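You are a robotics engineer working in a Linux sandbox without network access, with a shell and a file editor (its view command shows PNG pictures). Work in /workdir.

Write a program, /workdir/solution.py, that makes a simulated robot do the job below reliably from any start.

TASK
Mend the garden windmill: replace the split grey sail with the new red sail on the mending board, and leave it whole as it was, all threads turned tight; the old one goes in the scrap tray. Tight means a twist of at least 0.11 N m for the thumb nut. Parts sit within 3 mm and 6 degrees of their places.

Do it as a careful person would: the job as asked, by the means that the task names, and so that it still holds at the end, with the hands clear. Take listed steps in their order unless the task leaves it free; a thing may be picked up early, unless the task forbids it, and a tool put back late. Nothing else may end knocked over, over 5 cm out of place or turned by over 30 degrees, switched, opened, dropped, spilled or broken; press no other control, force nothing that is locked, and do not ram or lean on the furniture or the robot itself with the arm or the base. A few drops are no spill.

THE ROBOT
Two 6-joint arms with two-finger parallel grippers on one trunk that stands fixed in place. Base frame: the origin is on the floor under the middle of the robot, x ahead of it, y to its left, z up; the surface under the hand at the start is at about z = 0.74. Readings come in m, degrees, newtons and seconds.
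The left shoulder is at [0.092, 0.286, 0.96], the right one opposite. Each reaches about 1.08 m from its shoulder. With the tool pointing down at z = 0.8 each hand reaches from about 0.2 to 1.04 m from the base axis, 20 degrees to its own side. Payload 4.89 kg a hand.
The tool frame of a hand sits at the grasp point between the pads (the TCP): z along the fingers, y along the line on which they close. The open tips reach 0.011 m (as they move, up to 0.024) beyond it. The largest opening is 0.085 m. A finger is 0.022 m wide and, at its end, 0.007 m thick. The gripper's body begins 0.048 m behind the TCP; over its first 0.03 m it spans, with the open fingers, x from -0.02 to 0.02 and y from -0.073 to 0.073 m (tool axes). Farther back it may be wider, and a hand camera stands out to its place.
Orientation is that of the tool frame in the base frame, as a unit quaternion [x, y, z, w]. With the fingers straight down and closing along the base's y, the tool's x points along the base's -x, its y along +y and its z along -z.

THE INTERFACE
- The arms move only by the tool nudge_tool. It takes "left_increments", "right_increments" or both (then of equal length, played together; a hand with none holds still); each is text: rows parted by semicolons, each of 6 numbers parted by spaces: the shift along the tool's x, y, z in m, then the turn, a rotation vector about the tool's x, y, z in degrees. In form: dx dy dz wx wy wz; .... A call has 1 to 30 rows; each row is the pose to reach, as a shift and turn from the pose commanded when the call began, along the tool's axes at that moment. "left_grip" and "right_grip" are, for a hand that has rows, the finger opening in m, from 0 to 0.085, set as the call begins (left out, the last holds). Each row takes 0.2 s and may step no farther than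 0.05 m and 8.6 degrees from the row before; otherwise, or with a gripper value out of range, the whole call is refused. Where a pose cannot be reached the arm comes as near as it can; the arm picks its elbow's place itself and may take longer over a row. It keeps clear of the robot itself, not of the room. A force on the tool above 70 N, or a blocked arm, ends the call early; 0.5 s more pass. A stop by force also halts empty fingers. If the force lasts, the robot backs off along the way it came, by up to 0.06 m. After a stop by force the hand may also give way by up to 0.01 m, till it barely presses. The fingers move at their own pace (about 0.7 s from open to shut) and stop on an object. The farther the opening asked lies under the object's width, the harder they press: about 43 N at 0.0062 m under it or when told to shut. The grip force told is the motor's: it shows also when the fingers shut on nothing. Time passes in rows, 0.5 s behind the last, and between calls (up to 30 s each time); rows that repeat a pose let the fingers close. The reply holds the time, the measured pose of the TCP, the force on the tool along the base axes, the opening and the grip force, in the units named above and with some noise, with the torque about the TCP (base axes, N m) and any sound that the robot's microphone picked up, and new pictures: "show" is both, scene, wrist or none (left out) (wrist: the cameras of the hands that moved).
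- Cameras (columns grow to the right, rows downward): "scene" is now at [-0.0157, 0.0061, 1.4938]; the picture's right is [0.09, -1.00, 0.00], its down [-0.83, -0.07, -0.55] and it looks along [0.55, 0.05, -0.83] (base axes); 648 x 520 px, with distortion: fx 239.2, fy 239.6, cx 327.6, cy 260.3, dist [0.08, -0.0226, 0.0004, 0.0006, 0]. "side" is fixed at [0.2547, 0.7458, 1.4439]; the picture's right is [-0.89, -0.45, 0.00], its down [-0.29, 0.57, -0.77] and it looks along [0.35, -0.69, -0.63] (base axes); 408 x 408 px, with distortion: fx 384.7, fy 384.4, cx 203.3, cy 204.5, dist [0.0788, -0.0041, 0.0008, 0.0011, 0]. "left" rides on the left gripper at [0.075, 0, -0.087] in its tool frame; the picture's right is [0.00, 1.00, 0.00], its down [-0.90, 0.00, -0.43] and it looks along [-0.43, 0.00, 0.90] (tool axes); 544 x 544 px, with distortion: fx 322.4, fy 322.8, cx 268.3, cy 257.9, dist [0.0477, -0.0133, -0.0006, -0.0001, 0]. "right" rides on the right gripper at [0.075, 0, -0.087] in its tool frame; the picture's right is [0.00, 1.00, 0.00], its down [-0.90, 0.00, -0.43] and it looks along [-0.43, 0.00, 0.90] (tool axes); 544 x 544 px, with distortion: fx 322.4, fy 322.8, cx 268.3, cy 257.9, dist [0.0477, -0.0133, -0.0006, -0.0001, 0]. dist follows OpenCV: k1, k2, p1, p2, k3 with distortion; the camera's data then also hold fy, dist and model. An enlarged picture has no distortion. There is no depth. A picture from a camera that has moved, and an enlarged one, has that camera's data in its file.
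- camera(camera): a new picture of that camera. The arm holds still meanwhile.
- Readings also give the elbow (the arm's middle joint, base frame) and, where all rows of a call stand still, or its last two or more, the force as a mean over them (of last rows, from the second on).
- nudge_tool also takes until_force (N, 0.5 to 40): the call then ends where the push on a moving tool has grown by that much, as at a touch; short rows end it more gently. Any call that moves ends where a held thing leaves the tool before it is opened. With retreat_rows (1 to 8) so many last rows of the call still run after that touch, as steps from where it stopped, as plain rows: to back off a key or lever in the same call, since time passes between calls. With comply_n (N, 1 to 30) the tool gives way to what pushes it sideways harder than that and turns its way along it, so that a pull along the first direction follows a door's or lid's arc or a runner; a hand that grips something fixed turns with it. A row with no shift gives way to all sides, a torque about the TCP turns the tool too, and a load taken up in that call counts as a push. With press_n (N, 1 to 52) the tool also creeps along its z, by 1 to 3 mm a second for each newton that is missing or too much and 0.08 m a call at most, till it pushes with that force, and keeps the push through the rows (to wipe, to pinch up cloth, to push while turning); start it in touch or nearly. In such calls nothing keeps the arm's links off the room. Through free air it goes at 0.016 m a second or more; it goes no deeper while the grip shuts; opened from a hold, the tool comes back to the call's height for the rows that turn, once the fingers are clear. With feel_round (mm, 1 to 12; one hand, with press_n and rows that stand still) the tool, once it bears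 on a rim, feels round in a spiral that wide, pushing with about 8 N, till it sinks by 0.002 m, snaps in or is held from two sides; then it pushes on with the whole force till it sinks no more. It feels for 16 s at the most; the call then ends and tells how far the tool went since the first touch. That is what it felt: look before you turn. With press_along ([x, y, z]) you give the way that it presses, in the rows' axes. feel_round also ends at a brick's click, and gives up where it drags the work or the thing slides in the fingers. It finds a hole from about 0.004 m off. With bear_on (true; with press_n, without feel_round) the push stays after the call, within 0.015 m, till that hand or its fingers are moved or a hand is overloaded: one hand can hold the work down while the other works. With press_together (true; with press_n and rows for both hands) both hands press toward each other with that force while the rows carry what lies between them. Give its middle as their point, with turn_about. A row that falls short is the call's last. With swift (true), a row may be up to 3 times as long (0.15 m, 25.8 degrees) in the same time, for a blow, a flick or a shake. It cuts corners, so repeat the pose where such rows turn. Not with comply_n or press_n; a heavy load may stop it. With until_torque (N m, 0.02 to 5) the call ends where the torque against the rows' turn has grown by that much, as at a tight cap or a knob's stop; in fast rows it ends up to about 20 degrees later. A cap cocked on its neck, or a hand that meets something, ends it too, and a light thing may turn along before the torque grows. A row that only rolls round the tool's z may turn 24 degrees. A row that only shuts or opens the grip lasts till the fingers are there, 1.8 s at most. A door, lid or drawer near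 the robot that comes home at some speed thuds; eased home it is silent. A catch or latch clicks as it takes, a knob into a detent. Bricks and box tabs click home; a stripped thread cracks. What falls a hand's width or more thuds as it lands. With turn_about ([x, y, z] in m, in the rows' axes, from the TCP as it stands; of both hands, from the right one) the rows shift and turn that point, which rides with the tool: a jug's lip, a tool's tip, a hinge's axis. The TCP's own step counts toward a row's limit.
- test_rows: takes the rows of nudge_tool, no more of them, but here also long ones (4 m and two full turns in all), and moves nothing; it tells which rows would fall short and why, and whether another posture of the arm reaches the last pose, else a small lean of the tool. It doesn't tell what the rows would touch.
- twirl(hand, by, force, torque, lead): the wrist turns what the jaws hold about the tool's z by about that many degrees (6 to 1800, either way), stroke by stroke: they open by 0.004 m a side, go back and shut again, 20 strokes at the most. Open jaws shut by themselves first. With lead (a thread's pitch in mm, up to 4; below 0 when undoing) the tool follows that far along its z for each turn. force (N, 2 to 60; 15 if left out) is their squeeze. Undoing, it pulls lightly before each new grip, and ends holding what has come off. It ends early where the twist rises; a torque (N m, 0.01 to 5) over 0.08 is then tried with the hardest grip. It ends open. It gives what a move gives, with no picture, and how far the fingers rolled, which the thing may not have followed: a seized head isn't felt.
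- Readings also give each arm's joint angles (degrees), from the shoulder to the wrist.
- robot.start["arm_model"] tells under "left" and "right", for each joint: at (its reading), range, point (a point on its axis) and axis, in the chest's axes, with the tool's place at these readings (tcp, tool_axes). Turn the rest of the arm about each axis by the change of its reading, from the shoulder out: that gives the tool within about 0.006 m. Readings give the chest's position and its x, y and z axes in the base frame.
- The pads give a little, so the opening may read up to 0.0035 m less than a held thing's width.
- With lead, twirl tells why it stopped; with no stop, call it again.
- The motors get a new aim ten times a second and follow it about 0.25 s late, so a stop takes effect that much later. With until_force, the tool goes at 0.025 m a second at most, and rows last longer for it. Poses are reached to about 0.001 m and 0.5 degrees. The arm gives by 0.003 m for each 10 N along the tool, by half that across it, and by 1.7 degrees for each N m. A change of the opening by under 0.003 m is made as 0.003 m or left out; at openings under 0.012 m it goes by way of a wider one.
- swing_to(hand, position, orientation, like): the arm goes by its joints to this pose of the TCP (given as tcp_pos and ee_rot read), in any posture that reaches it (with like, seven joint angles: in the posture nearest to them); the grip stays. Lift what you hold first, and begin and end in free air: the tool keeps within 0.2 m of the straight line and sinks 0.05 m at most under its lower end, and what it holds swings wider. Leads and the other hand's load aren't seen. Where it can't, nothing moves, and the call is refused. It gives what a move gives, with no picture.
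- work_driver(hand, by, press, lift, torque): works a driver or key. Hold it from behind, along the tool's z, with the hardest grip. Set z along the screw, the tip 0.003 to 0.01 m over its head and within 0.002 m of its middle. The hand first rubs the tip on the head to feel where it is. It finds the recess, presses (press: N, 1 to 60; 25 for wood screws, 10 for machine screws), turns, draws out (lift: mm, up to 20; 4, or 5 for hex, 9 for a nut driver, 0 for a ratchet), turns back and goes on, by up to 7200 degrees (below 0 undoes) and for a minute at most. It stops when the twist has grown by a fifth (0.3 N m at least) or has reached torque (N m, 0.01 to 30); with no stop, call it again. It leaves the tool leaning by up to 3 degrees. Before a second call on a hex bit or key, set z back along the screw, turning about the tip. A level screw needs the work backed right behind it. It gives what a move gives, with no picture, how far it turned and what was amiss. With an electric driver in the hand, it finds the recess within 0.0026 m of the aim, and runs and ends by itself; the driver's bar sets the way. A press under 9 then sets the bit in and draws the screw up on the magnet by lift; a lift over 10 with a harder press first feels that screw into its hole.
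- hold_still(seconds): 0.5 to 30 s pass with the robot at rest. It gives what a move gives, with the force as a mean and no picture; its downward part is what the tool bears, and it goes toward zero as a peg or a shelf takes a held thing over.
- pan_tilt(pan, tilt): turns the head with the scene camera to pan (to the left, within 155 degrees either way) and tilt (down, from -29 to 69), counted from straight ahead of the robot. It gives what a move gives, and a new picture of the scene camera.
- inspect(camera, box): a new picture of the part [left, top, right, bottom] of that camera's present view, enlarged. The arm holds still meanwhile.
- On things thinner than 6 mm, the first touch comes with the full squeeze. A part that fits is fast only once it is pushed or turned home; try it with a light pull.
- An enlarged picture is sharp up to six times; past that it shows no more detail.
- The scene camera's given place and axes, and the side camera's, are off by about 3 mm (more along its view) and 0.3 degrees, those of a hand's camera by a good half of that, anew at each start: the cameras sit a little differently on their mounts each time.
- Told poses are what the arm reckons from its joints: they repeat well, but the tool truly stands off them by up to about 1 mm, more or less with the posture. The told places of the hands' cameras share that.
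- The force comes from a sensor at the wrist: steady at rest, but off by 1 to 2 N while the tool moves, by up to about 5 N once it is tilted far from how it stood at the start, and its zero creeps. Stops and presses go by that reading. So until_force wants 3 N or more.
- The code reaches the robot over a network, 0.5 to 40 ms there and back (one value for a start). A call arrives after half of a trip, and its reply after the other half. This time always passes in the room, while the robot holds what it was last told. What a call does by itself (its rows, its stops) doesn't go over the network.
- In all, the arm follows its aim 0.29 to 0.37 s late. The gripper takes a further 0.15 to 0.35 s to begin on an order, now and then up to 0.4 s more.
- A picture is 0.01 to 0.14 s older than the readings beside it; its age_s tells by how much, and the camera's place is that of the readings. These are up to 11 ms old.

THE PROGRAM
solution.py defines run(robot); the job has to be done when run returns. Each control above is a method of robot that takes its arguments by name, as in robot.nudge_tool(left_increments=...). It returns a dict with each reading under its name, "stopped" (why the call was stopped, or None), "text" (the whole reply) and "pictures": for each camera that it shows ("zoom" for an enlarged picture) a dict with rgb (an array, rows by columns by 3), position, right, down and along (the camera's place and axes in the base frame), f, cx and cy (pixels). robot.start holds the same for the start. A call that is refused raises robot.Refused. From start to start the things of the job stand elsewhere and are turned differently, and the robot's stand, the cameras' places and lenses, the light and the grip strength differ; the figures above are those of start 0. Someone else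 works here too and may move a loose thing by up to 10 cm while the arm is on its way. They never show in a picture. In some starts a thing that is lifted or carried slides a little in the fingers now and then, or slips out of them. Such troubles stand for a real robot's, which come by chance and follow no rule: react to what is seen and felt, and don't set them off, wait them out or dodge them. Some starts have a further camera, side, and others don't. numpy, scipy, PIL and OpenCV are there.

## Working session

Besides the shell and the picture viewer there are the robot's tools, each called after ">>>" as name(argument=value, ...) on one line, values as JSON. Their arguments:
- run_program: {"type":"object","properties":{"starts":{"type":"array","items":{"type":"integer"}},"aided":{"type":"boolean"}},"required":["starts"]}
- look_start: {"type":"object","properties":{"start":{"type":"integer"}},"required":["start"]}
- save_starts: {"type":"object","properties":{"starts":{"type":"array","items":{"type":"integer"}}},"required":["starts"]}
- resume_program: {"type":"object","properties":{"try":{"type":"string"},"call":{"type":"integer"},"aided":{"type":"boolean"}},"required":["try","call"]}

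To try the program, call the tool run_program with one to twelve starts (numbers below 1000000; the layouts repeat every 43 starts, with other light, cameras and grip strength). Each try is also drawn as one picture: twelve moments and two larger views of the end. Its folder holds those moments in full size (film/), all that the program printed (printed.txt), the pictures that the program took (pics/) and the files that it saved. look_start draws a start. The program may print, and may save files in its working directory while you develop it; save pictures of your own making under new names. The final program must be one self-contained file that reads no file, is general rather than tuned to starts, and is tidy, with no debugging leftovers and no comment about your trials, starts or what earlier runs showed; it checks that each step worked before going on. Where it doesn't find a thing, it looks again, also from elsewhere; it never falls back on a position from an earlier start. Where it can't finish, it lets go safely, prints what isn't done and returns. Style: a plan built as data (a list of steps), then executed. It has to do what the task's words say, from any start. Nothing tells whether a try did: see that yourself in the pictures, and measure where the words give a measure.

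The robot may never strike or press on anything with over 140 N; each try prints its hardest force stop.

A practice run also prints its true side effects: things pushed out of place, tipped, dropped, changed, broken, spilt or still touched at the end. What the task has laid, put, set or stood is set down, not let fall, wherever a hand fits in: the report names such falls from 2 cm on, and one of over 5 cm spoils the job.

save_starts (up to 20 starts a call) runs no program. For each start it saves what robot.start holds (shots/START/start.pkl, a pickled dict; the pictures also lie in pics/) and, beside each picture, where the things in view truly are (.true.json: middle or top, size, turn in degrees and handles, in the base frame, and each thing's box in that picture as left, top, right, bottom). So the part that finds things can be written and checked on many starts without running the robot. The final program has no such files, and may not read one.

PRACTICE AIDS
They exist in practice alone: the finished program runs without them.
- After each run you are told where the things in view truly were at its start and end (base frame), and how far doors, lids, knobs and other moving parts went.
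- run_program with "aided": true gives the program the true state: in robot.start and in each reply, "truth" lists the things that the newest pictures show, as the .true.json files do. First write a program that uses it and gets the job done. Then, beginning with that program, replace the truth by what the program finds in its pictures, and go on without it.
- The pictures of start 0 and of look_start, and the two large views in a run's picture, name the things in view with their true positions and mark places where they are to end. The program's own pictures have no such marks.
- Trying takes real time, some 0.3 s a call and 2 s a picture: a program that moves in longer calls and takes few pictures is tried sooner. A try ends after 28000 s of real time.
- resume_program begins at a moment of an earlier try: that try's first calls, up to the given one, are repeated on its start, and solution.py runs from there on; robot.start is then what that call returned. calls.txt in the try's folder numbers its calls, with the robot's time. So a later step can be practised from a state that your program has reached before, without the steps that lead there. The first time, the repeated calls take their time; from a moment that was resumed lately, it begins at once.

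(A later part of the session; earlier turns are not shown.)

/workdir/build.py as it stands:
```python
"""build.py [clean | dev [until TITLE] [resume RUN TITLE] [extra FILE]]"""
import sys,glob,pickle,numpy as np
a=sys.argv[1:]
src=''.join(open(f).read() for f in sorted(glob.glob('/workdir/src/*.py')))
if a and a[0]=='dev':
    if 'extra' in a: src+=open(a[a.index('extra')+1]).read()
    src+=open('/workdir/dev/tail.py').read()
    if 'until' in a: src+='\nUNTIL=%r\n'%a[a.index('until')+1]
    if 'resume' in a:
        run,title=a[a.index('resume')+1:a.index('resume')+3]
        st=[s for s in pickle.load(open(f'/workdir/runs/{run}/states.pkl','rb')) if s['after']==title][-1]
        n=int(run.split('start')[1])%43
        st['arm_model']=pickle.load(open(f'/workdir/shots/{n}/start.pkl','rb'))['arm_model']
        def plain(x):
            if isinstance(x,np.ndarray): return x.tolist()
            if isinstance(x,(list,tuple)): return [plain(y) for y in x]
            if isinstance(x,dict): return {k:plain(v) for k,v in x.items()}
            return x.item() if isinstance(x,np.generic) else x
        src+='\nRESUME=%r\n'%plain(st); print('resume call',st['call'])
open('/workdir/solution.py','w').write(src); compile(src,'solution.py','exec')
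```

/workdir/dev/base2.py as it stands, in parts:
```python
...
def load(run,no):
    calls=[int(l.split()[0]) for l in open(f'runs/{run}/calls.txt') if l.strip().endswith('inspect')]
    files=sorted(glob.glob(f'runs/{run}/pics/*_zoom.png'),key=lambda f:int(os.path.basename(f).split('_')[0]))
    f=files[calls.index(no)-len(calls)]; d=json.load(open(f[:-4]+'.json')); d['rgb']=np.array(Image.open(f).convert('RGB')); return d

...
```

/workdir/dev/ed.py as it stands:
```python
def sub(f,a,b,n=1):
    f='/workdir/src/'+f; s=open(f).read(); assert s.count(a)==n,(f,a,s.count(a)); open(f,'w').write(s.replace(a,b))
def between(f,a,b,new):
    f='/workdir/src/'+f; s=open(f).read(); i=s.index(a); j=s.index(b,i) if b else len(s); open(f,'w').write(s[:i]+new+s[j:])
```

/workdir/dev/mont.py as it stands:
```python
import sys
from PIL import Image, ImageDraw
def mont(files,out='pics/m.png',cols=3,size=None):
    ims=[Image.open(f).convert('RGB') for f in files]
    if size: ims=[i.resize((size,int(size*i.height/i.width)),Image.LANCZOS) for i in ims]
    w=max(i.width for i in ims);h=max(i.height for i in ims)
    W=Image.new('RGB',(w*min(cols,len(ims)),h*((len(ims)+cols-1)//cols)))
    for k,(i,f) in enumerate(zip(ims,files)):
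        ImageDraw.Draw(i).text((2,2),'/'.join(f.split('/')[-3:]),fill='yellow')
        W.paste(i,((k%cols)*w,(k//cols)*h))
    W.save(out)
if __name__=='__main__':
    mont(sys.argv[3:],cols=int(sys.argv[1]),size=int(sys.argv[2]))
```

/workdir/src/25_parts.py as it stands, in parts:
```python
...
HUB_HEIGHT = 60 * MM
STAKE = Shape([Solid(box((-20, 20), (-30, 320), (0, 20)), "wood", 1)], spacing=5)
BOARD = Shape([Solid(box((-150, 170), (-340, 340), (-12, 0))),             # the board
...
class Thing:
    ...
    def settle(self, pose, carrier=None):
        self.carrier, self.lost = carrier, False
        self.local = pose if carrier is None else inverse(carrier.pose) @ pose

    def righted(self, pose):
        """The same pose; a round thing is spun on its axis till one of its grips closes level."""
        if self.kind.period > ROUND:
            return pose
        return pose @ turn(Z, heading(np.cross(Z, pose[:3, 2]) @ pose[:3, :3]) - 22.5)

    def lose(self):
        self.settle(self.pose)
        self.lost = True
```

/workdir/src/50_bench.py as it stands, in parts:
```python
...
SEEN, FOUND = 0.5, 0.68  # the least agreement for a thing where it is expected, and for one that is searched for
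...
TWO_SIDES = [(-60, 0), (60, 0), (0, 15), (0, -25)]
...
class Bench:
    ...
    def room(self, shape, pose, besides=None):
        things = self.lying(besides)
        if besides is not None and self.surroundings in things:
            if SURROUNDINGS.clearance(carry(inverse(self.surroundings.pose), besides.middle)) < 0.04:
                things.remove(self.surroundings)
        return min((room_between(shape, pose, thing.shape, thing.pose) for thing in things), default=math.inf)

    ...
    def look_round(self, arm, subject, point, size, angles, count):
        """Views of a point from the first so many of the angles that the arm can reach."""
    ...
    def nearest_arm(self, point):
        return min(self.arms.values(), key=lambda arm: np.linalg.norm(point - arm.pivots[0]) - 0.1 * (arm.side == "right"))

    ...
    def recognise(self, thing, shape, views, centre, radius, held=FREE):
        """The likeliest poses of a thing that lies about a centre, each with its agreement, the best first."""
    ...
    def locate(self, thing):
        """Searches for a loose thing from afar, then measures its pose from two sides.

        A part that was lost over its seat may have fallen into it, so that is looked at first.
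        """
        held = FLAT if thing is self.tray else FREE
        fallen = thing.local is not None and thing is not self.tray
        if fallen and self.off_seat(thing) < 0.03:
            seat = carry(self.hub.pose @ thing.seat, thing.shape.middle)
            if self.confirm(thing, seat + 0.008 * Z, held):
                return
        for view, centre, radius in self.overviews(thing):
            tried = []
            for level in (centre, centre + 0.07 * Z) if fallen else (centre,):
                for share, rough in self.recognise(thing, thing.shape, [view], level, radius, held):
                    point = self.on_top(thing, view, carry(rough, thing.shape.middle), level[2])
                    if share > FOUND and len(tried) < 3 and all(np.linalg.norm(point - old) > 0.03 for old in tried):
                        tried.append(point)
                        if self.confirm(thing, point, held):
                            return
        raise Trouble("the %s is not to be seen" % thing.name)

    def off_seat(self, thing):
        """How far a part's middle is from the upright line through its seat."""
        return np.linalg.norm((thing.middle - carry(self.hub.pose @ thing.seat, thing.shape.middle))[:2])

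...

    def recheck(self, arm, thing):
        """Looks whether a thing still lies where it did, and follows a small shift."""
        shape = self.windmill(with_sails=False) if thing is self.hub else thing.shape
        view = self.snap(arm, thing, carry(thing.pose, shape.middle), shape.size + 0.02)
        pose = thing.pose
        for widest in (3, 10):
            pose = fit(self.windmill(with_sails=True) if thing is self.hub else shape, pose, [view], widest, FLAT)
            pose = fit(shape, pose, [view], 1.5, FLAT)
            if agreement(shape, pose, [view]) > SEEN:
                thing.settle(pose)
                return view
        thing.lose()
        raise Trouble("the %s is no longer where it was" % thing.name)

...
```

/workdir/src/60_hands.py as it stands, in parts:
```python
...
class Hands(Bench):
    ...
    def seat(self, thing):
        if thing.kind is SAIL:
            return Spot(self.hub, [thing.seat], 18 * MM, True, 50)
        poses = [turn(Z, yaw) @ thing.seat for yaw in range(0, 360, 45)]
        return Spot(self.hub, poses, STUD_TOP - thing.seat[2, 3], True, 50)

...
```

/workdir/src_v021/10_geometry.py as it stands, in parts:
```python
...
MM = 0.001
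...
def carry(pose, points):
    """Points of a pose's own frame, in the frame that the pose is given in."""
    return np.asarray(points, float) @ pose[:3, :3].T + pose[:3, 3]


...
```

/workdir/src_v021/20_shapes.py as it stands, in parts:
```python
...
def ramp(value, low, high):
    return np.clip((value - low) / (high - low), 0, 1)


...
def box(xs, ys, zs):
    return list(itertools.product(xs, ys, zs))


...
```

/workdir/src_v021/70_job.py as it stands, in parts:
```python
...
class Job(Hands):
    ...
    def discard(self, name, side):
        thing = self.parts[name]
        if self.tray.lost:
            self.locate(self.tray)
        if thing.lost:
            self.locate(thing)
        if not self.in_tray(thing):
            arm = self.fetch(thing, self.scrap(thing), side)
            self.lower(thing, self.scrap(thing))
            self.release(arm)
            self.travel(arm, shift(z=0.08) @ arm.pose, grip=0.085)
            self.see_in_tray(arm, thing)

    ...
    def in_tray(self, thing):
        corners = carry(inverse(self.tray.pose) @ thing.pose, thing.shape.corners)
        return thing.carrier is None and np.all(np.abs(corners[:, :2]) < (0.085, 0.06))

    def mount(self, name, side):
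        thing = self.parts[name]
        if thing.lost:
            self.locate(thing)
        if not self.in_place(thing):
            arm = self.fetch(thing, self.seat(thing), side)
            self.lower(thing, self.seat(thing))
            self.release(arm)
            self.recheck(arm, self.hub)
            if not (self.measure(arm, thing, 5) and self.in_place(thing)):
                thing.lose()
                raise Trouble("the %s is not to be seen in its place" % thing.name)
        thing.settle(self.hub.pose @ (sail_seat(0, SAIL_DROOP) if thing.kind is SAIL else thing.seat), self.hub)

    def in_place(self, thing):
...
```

```bash
cd /workdir && python3 - <<'EOF'
exec(open('/workdir/dev/ed.py').read())
sub('25_parts.py','box((-20, 20), (-30, 320), (0, 20))','box((-20, 20), (-30, 320), (0, 18))')
EOF
python3 dev/t9.py 021_start105 "start the thumb nut on its thread" 0 nut "246,248" 706 193 760
grep -n "TROUBLE\|FORCED\|<- confirm \[" runs/021_start88/log.txt runs/021_start95/log.txt runs/021_start89/log.txt runs/021_start100/log.txt| cut -c1-220
```

```text
246,248 1.6s ['0.88 [-0.3  0.3 -3.1] up1.0 room -3.7', '0.88 [-0.3  0.3 -3.1] up1.0 room -3.7', '0.88 [-0.3  0.3 -3.1] up1.0 room -3.7', '0.83 [-0.3  0.3  1.1] up-1.0 room 0.6', '0.83 [-0.3  0.3  1.1] up-1.0 room 0.6']
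runs/021_start88/log.txt:116:FORCED DROP green bead [585.9 175.9 908.8]
runs/021_start88/log.txt:118:TROUBLE Trouble('the green bead has left the fingers') 
runs/021_start88/log.txt:143:    SET green bead <- confirm [607.03 136.87 758.49] [124.9   0.1   0.4] err [ 0.03 -0.13 -0.51] d [  21.53  -39.56 -130.04] 
runs/021_start88/log.txt:211:    SET scrap tray <- confirm [ 750.65 -225.34  764.96] [90.1 -0.  -0. ] err [ 0.65 -0.34 -1.04] d  
runs/021_start88/log.txt:265:    SET new red sail <- confirm [ 522.98 -276.61  755.32] [-174.3   18.   -12.2] err [-0.02 -0.61 -0.68] d  
runs/021_start88/log.txt:284:FORCED DROP new red sail [628.44 -10.99 923.51]
runs/021_start88/log.txt:286:TROUBLE Trouble('the new red sail has left the fingers') 
runs/021_start88/log.txt:302:    SET new red sail <- confirm [666.29 -80.16 764.78] [142.5   0.6 167.4] err [ 0.29 -0.16 -0.22] d [  61.09 -117.6  -133.67] 
runs/021_start88/log.txt:360:FORCED DROP yellow disc [732.9 131.9 903.7]
runs/021_start88/log.txt:362:TROUBLE Trouble('the yellow disc has left the fingers') 
runs/021_start88/log.txt:387:    SET yellow disc <- confirm [737.13 155.4  766.35] [-39.9   7.9  19.7] err [ 0.13  0.4  -0.65] d [   5.35   25.63 -119.76] 
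runs/021_start88/log.txt:396:TROUBLE Trouble('the left fingers shut to 50 mm instead of 54') 
runs/021_start88/log.txt:421:    SET yellow disc <- confirm [736.71 155.41 766.17] [-38.7   8.   19.8] err [ 0.71  0.41 -0.83] d [-0.11 -0.06 -0.18] 
runs/021_start88/log.txt:430:TROUBLE Trouble('the left fingers shut to 50 mm instead of 54') 
runs/021_start88/log.txt:455:    SET yellow disc <- confirm [736.96 155.51 765.87] [-41.    7.9  19.5] err [-0.04  0.51 -1.13] d [ 0.42  0.2  -0.31] 
runs/021_start88/log.txt:464:TROUBLE Trouble('the left fingers shut to 50 mm instead of 54') 
runs/021_start88/log.txt:489:    SET yellow disc <- confirm [737.05 155.69 765.95] [-43.3   7.9  19.6] err [ 0.05 -0.31 -1.05] d [0.41 0.12 0.09] 
runs/021_start88/log.txt:498:TROUBLE Trouble('the left fingers shut to 51 mm instead of 54') 
runs/021_start95/log.txt:177:    SET scrap tray <- confirm [650.49 -87.12 765.5 ] [124.9   0.   -0. ] err [ 1.49 -2.12 -0.5 ] d  
runs/021_start95/log.txt:228:    SET new red sail <- confirm [ 461.13 -157.32  754.95] [ 60.    5.8 -26.9] err [ 1.13 -0.32 -0.05] d  
runs/021_start95/log.txt:278:FORCED DROP yellow disc [615.3 114.8 904.8]
runs/021_start95/log.txt:280:TROUBLE Trouble('the yellow disc has left the fingers') 
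runs/021_start95/log.txt:315:    SET yellow disc <- confirm [700.55  -9.94 776.91] [-36.9  22.5  89.7] err [ 0.55 -0.94 -0.09] d [  89.5  -119.95 -104.91] 
runs/021_start95/log.txt:325:TROUBLE Trouble('the left fingers shut to 50 mm instead of 54') 
runs/021_start95/log.txt:350:    SET yellow disc <- confirm [700.66 -10.06 777.33] [-36.6  22.5  89.8] err [ 0.66 -0.06  0.33] d [ 0.46 -0.27  0.43] 
runs/021_start95/log.txt:360:TROUBLE Trouble('the left fingers shut to 50 mm instead of 54') 
runs/021_start95/log.txt:385:    SET yellow disc <- confirm [700.46 -10.01 777.32] [143.9  22.5  90.2] err [ 0.46 -1.01  0.32] d [-6.68 -9.42  0.03] 
runs/021_start95/log.txt:395:TROUBLE Trouble('the left fingers shut to 50 mm instead of 54') 
runs/021_start95/log.txt:420:    SET yellow disc <- confirm [700.14  -9.67 777.53] [143.9  22.5  90.2] err [ 1.14 -0.67  0.53] d [0.22 0.27 0.21] 
runs/021_start95/log.txt:430:TROUBLE Trouble('the left fingers shut to 50 mm instead of 54') 
runs/021_start89/log.txt:168:    SET scrap tray <- confirm [688.28 -89.61 766.32] [-1.3 -0.  -0. ] err [ 1.28 -1.61  0.32] d  
runs/021_start89/log.txt:186:FORCED DROP split grey sail [ 717.13 -121.49  974.82]
runs/021_start89/log.txt:188:TROUBLE Trouble('the split grey sail has left the fingers') 
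runs/021_start89/log.txt:278:    SET split grey sail <- confirm [660.72 -86.43 766.15] [-162.6   12.1  -30.4] err [-0.28 -0.43  0.15] d [ -39.61   46.19 -175.93] 
runs/021_start89/log.txt:299:    SET new red sail <- confirm [ 606.57 -189.04  762.07] [-176.9   12.3  -16.7] err [ 0.57 -1.04  1.07] d  
runs/021_start89/log.txt:315:FORCED DROP new red sail [749.23 103.11 924.92]
runs/021_start89/log.txt:317:TROUBLE Trouble('the new red sail has left the fingers') 
runs/021_start89/log.txt:342:    SET new red sail <- confirm [715.51  29.78 804.93] [-127.3   22.3   -1.8] err [ 0.51 -1.22  0.93] d [-27.02 -55.18 -76.51] 
runs/021_start89/log.txt:344:TROUBLE Trouble('no hand can take hold of the new red sail') 
runs/021_start89/log.txt:369:    SET new red sail <- confirm [715.74  29.83 805.06] [-127.4   22.5   -1.7] err [ 0.74 -1.17  1.06] d [ 0.26 -0.06  0.31] 
runs/021_start89/log.txt:371:TROUBLE Trouble('no hand can take hold of the new red sail') 
runs/021_start89/log.txt:396:    SET new red sail <- confirm [715.56  30.27 804.87] [-127.4   22.5   -1.7] err [ 0.56 -0.73  0.87] d [-0.15  0.44 -0.21] 
runs/021_start89/log.txt:438:    SET new red sail <- confirm [575.14 297.05 767.  ] [-89.8   3.5  -2.2] err [ 1.14 -0.95  0.  ] d [ 0.43 -0.9  -3.36] 
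runs/021_start89/log.txt:485:FORCED DROP yellow disc [732.4 229.7 905.5]
runs/021_start89/log.txt:487:TROUBLE Trouble('the yellow disc has left the fingers') 
runs/021_start89/log.txt:512:    SET yellow disc <- confirm [728.42 259.9  768.12] [-44.    7.9  19.5] err [ 0.42 -0.1   1.12] d [  -2.38   31.67 -120.19] 
runs/021_start89/log.txt:521:TROUBLE Trouble('the left fingers shut to 50 mm instead of 54') 
runs/021_start89/log.txt:546:    SET yellow disc <- confirm [727.79 260.36 767.82] [-44.5   7.9  19.5] err [ 0.79 -0.64  0.82] d [ 0.11  0.99 -0.3 ] 
runs/021_start89/log.txt:555:TROUBLE Trouble('the left fingers shut to 50 mm instead of 54') 
runs/021_start89/log.txt:580:    SET yellow disc <- confirm [727.61 260.7  767.98] [-45.3   8.   19.7] err [ 0.61 -0.3   0.98] d [0.09 0.34 0.17] 
runs/021_start89/log.txt:589:TROUBLE Trouble('the left fingers shut to 50 mm instead of 54') 
runs/021_start89/log.txt:614:    SET yellow disc <- confirm [727.87 260.6  767.55] [-45.2   7.9  19.5] err [ 0.87 -0.4   0.55] d [ 0.73  0.12 -0.44] 
runs/021_start89/log.txt:623:TROUBLE Trouble('the left fingers shut to 50 mm instead of 54') 
runs/021_start100/log.txt:116:FORCED DROP green bead [562.1 119.9 909.6]
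runs/021_start100/log.txt:118:TROUBLE Trouble('the green bead has left the fingers') 
runs/021_start100/log.txt:143:    SET green bead <- confirm [479.21  83.21 762.18] [-3.5 22.5 89.7] err [0.21 0.21 0.18] d [ -82.69  -29.81 -119.73] 
runs/021_start100/log.txt:185:FORCED DROP yellow disc [700.8 270.  856.6]
runs/021_start100/log.txt:187:TROUBLE Trouble('the yellow disc has left the fingers') 
runs/021_start100/log.txt:212:    SET yellow disc <- confirm [699.83 268.91 758.33] [-161.2    0.1    0.2] err [-0.17 -0.09  0.33] d [ -0.98  -0.84 -81.34] 
runs/021_start100/log.txt:255:    SET scrap tray <- confirm [ 658.66 -192.72  765.5 ] [84.3  0.   0. ] err [-0.34 -0.72 -0.5 ] d  
runs/021_start100/log.txt:285:FORCED DROP split grey sail [ 666.22 -173.39  927.33]
runs/021_start100/log.txt:287:TROUBLE Trouble('the split grey sail has left the fingers') 
runs/021_start100/log.txt:312:    SET split grey sail <- confirm [ 680.13 -188.2   757.02] [ 97.1  -0.8 -11.8] err [  2.13   0.8  -11.98] d [  17.02  -98.38 -149.49] 
runs/021_start100/log.txt:333:    SET new red sail <- confirm [ 472.79 -289.51  757.74] [-106.6   16.1  -27.2] err [-0.21 -0.51 -0.26] d  
```

```bash
cd /workdir && grep -n "recognise" runs/021_start100/log.txt | awk '{print $4,$5}' | uniq -c | head -30; python3 - <<'EOF'
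import pickle
S=pickle.load(open('/workdir/runs/021_start100/states.pkl','rb')); print([(s['after'],s['call']) for s in S])
EOF
```

```text
      8 [3] <-
      8 [95] <-
      8 [97, 99]
      8 [133] <-
      8 [135, 137]
      8 [154] <-
      8 [156, 158]
      8 [179] <-
      8 [181, 183]
      8 [185] <-
      8 [187, 189]
[('find the windmill', 3), ('calibrate the left camera', 9), ('calibrate the right camera', 17), ('undo the thumb nut', 68), ('set the thumb nut aside', 76), ('set the green bead aside', 89), ('set the green bead aside', 114), ('set the yellow disc aside', 127), ('set the yellow disc aside', 152), ('put the split sail in the scrap tray', 173), ('put the split sail in the scrap tray', 183), ('fit the new sail', 207), ('put the yellow disc back', 226), ('put the green bead back', 244), ('start the thumb nut on its thread', 265), ('turn the thumb nut tight', 310), ('see that the windmill is whole', 316), ('see that the split sail lies in the tray', 321), ('clear the hands', 322)]
```

```bash
cd /workdir && python3 dev/t9.py 021_start100 "put the split sail in the scrap tray" 0 "old sail" "181,183" 678 -189 769; ls runs/021_start100/fit_18[13]*; python3 dev/mont.py 2 500 runs/021_start100/fit_181_0.jpg runs/021_start100/fit_183_0.jpg
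```

```text
181,183 2.1s ['0.86 [  2.1   0.8 -12. ] up1.0 room -5.8', '0.86 [  2.1   0.8 -12. ] up1.0 room -5.8', '0.85 [-0.4  0.3  0.1] up-1.0 room -0.4', '0.85 [-0.4  0.3  0.1] up-1.0 room -0.4', '0.85 [-0.4  0.3  0.1] up-1.0 room -0.4']
runs/021_start100/fit_181_0.jpg
runs/021_start100/fit_183_0.jpg
```

View /workdir/pics/m.png

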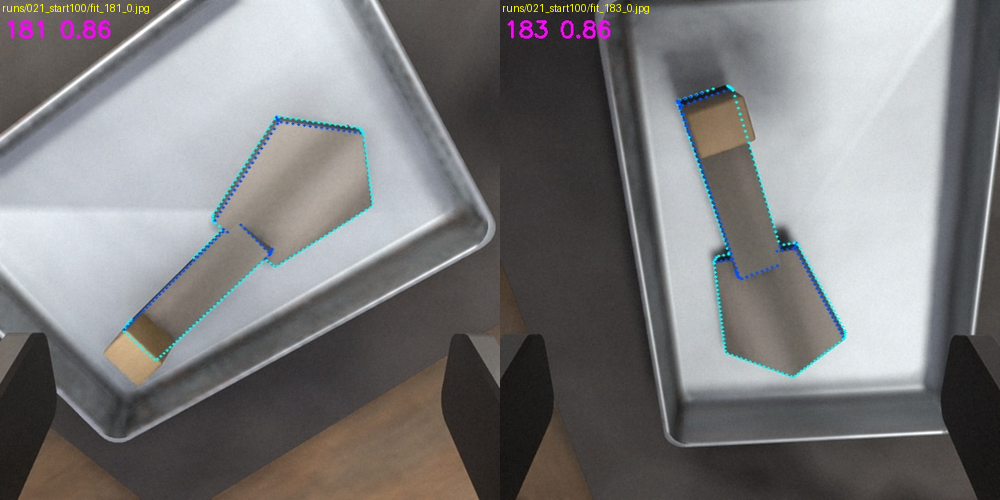

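```bash
cd /workdir && cat > /tmp/p2.py <<'EOF'
exec(open('/workdir/dev/ed.py').read())
between('50_bench.py','''    def off_seat(self''','''    def recheck(self''','''    def over_seat(self, thing, pose, within):
        """Whether a thing at a pose is a part of the windmill, and stands in or above its seat."""
        if thing.seat is None:
            return False
        off = carry(pose, thing.shape.middle) - carry(self.hub.pose @ thing.seat, thing.shape.middle)
        return np.linalg.norm(off[:2]) < within and carry(pose, thing.shape.middle)[2] > self.hub.pose[2, 3] - 0.01

    def confirm(self, thing, point, held):
        """Looks for a thing at a point from two sides. A pose that floats, or sinks into something, counts less."""
        def merit(share, pose):
            gap = 0 if self.over_seat(thing, pose, 4 * MM) else self.room(thing.shape, pose, thing)
            return share - 0.16 * ramp(abs(gap), 1 * MM, 3 * MM)

        views = self.look_round(self.nearest_arm(point), thing, point, thing.shape.size + 0.06, TWO_SIDES, 2)
        found = self.recognise(thing, thing.shape, views, point - 0.01 * Z, 0.04, held) if len(views) == 2 else []
        found = [entry for entry in found if entry[0] > FOUND]
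        if found:
            pose = thing.righted(max(found, key=lambda entry: merit(*entry))[1])
            thing.settle(pose, self.hub if self.over_seat(thing, pose, 4 * MM) else None)
        return bool(found)

''')
sub('50_bench.py','if fallen and self.off_seat(thing) < 0.03:','if fallen and self.over_seat(thing, thing.pose, 0.03):')
sub('70_job.py','''        if not self.in_tray(thing):
            arm = self.fetch''','''        if thing.just_fell() or not self.in_tray(thing):
            arm = self.fetch''')
sub('70_job.py','''        if not self.in_place(thing):
            arm = self.fetch''','''        if thing.just_fell() or not self.in_place(thing):
            arm = self.fetch''')
sub('25_parts.py','''        self.lost = True
''','''        self.lost = True

    def just_fell(self):
        """Tells once that it slipped from the fingers; it is then set down afresh, even if it fell where it belongs."""
        fell, self.fell = self.fell, False
        return fell
''')
EOF
python3 /tmp/p2.py; python3 build.py; python3 dev/names.py; cat dev/t_first.py | head -30
```

```text
unused ['run']
unused methods set()
unknown self. set()
long [(301, 122), (322, 121), (469, 123), (899, 121), (922, 123), (965, 125), (1078, 121), (1220, 131), (1227, 126), (1348, 124)] lines 1690
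exec(open('dev/t_plan.py').read().split("if __name__")[0])
from PIL import Image
def load(run,no):
    f=glob.glob(f'runs/{run}/pics/{no+1:03d}_*.png')[0]; d=json.load(open(f[:-4]+'.json')); d['rgb']=np.array(Image.open(f).convert('RGB')); return d
if __name__=='__main__':
    j=Job(R(0)); shape=j.windmill(True)
    pic=load('011_start0',3); print({k:v for k,v in pic.items() if k!='rgb'})
    v=View(pic,camera_pose(pic)); eye=v.pose
    centre = place(eye) + eye[:3, 2] * (TABLE + 0.048 - eye[2, 3]) / eye[2, 2]
    P=scan(j.hub,shape,v,centre,0.45); print(centre,len(P),[np.round(place(p),2) for p in P[:5]])
    sheet([pic['rgb']]+[np.dstack([(v.tints[i]*255).astype(np.uint8)]*3) for i in range(3)],cols=2,size=600)
```

```bash
cd /workdir && python3 build.py dev extra dev/x_drop.py
```

```text
(no output)
```

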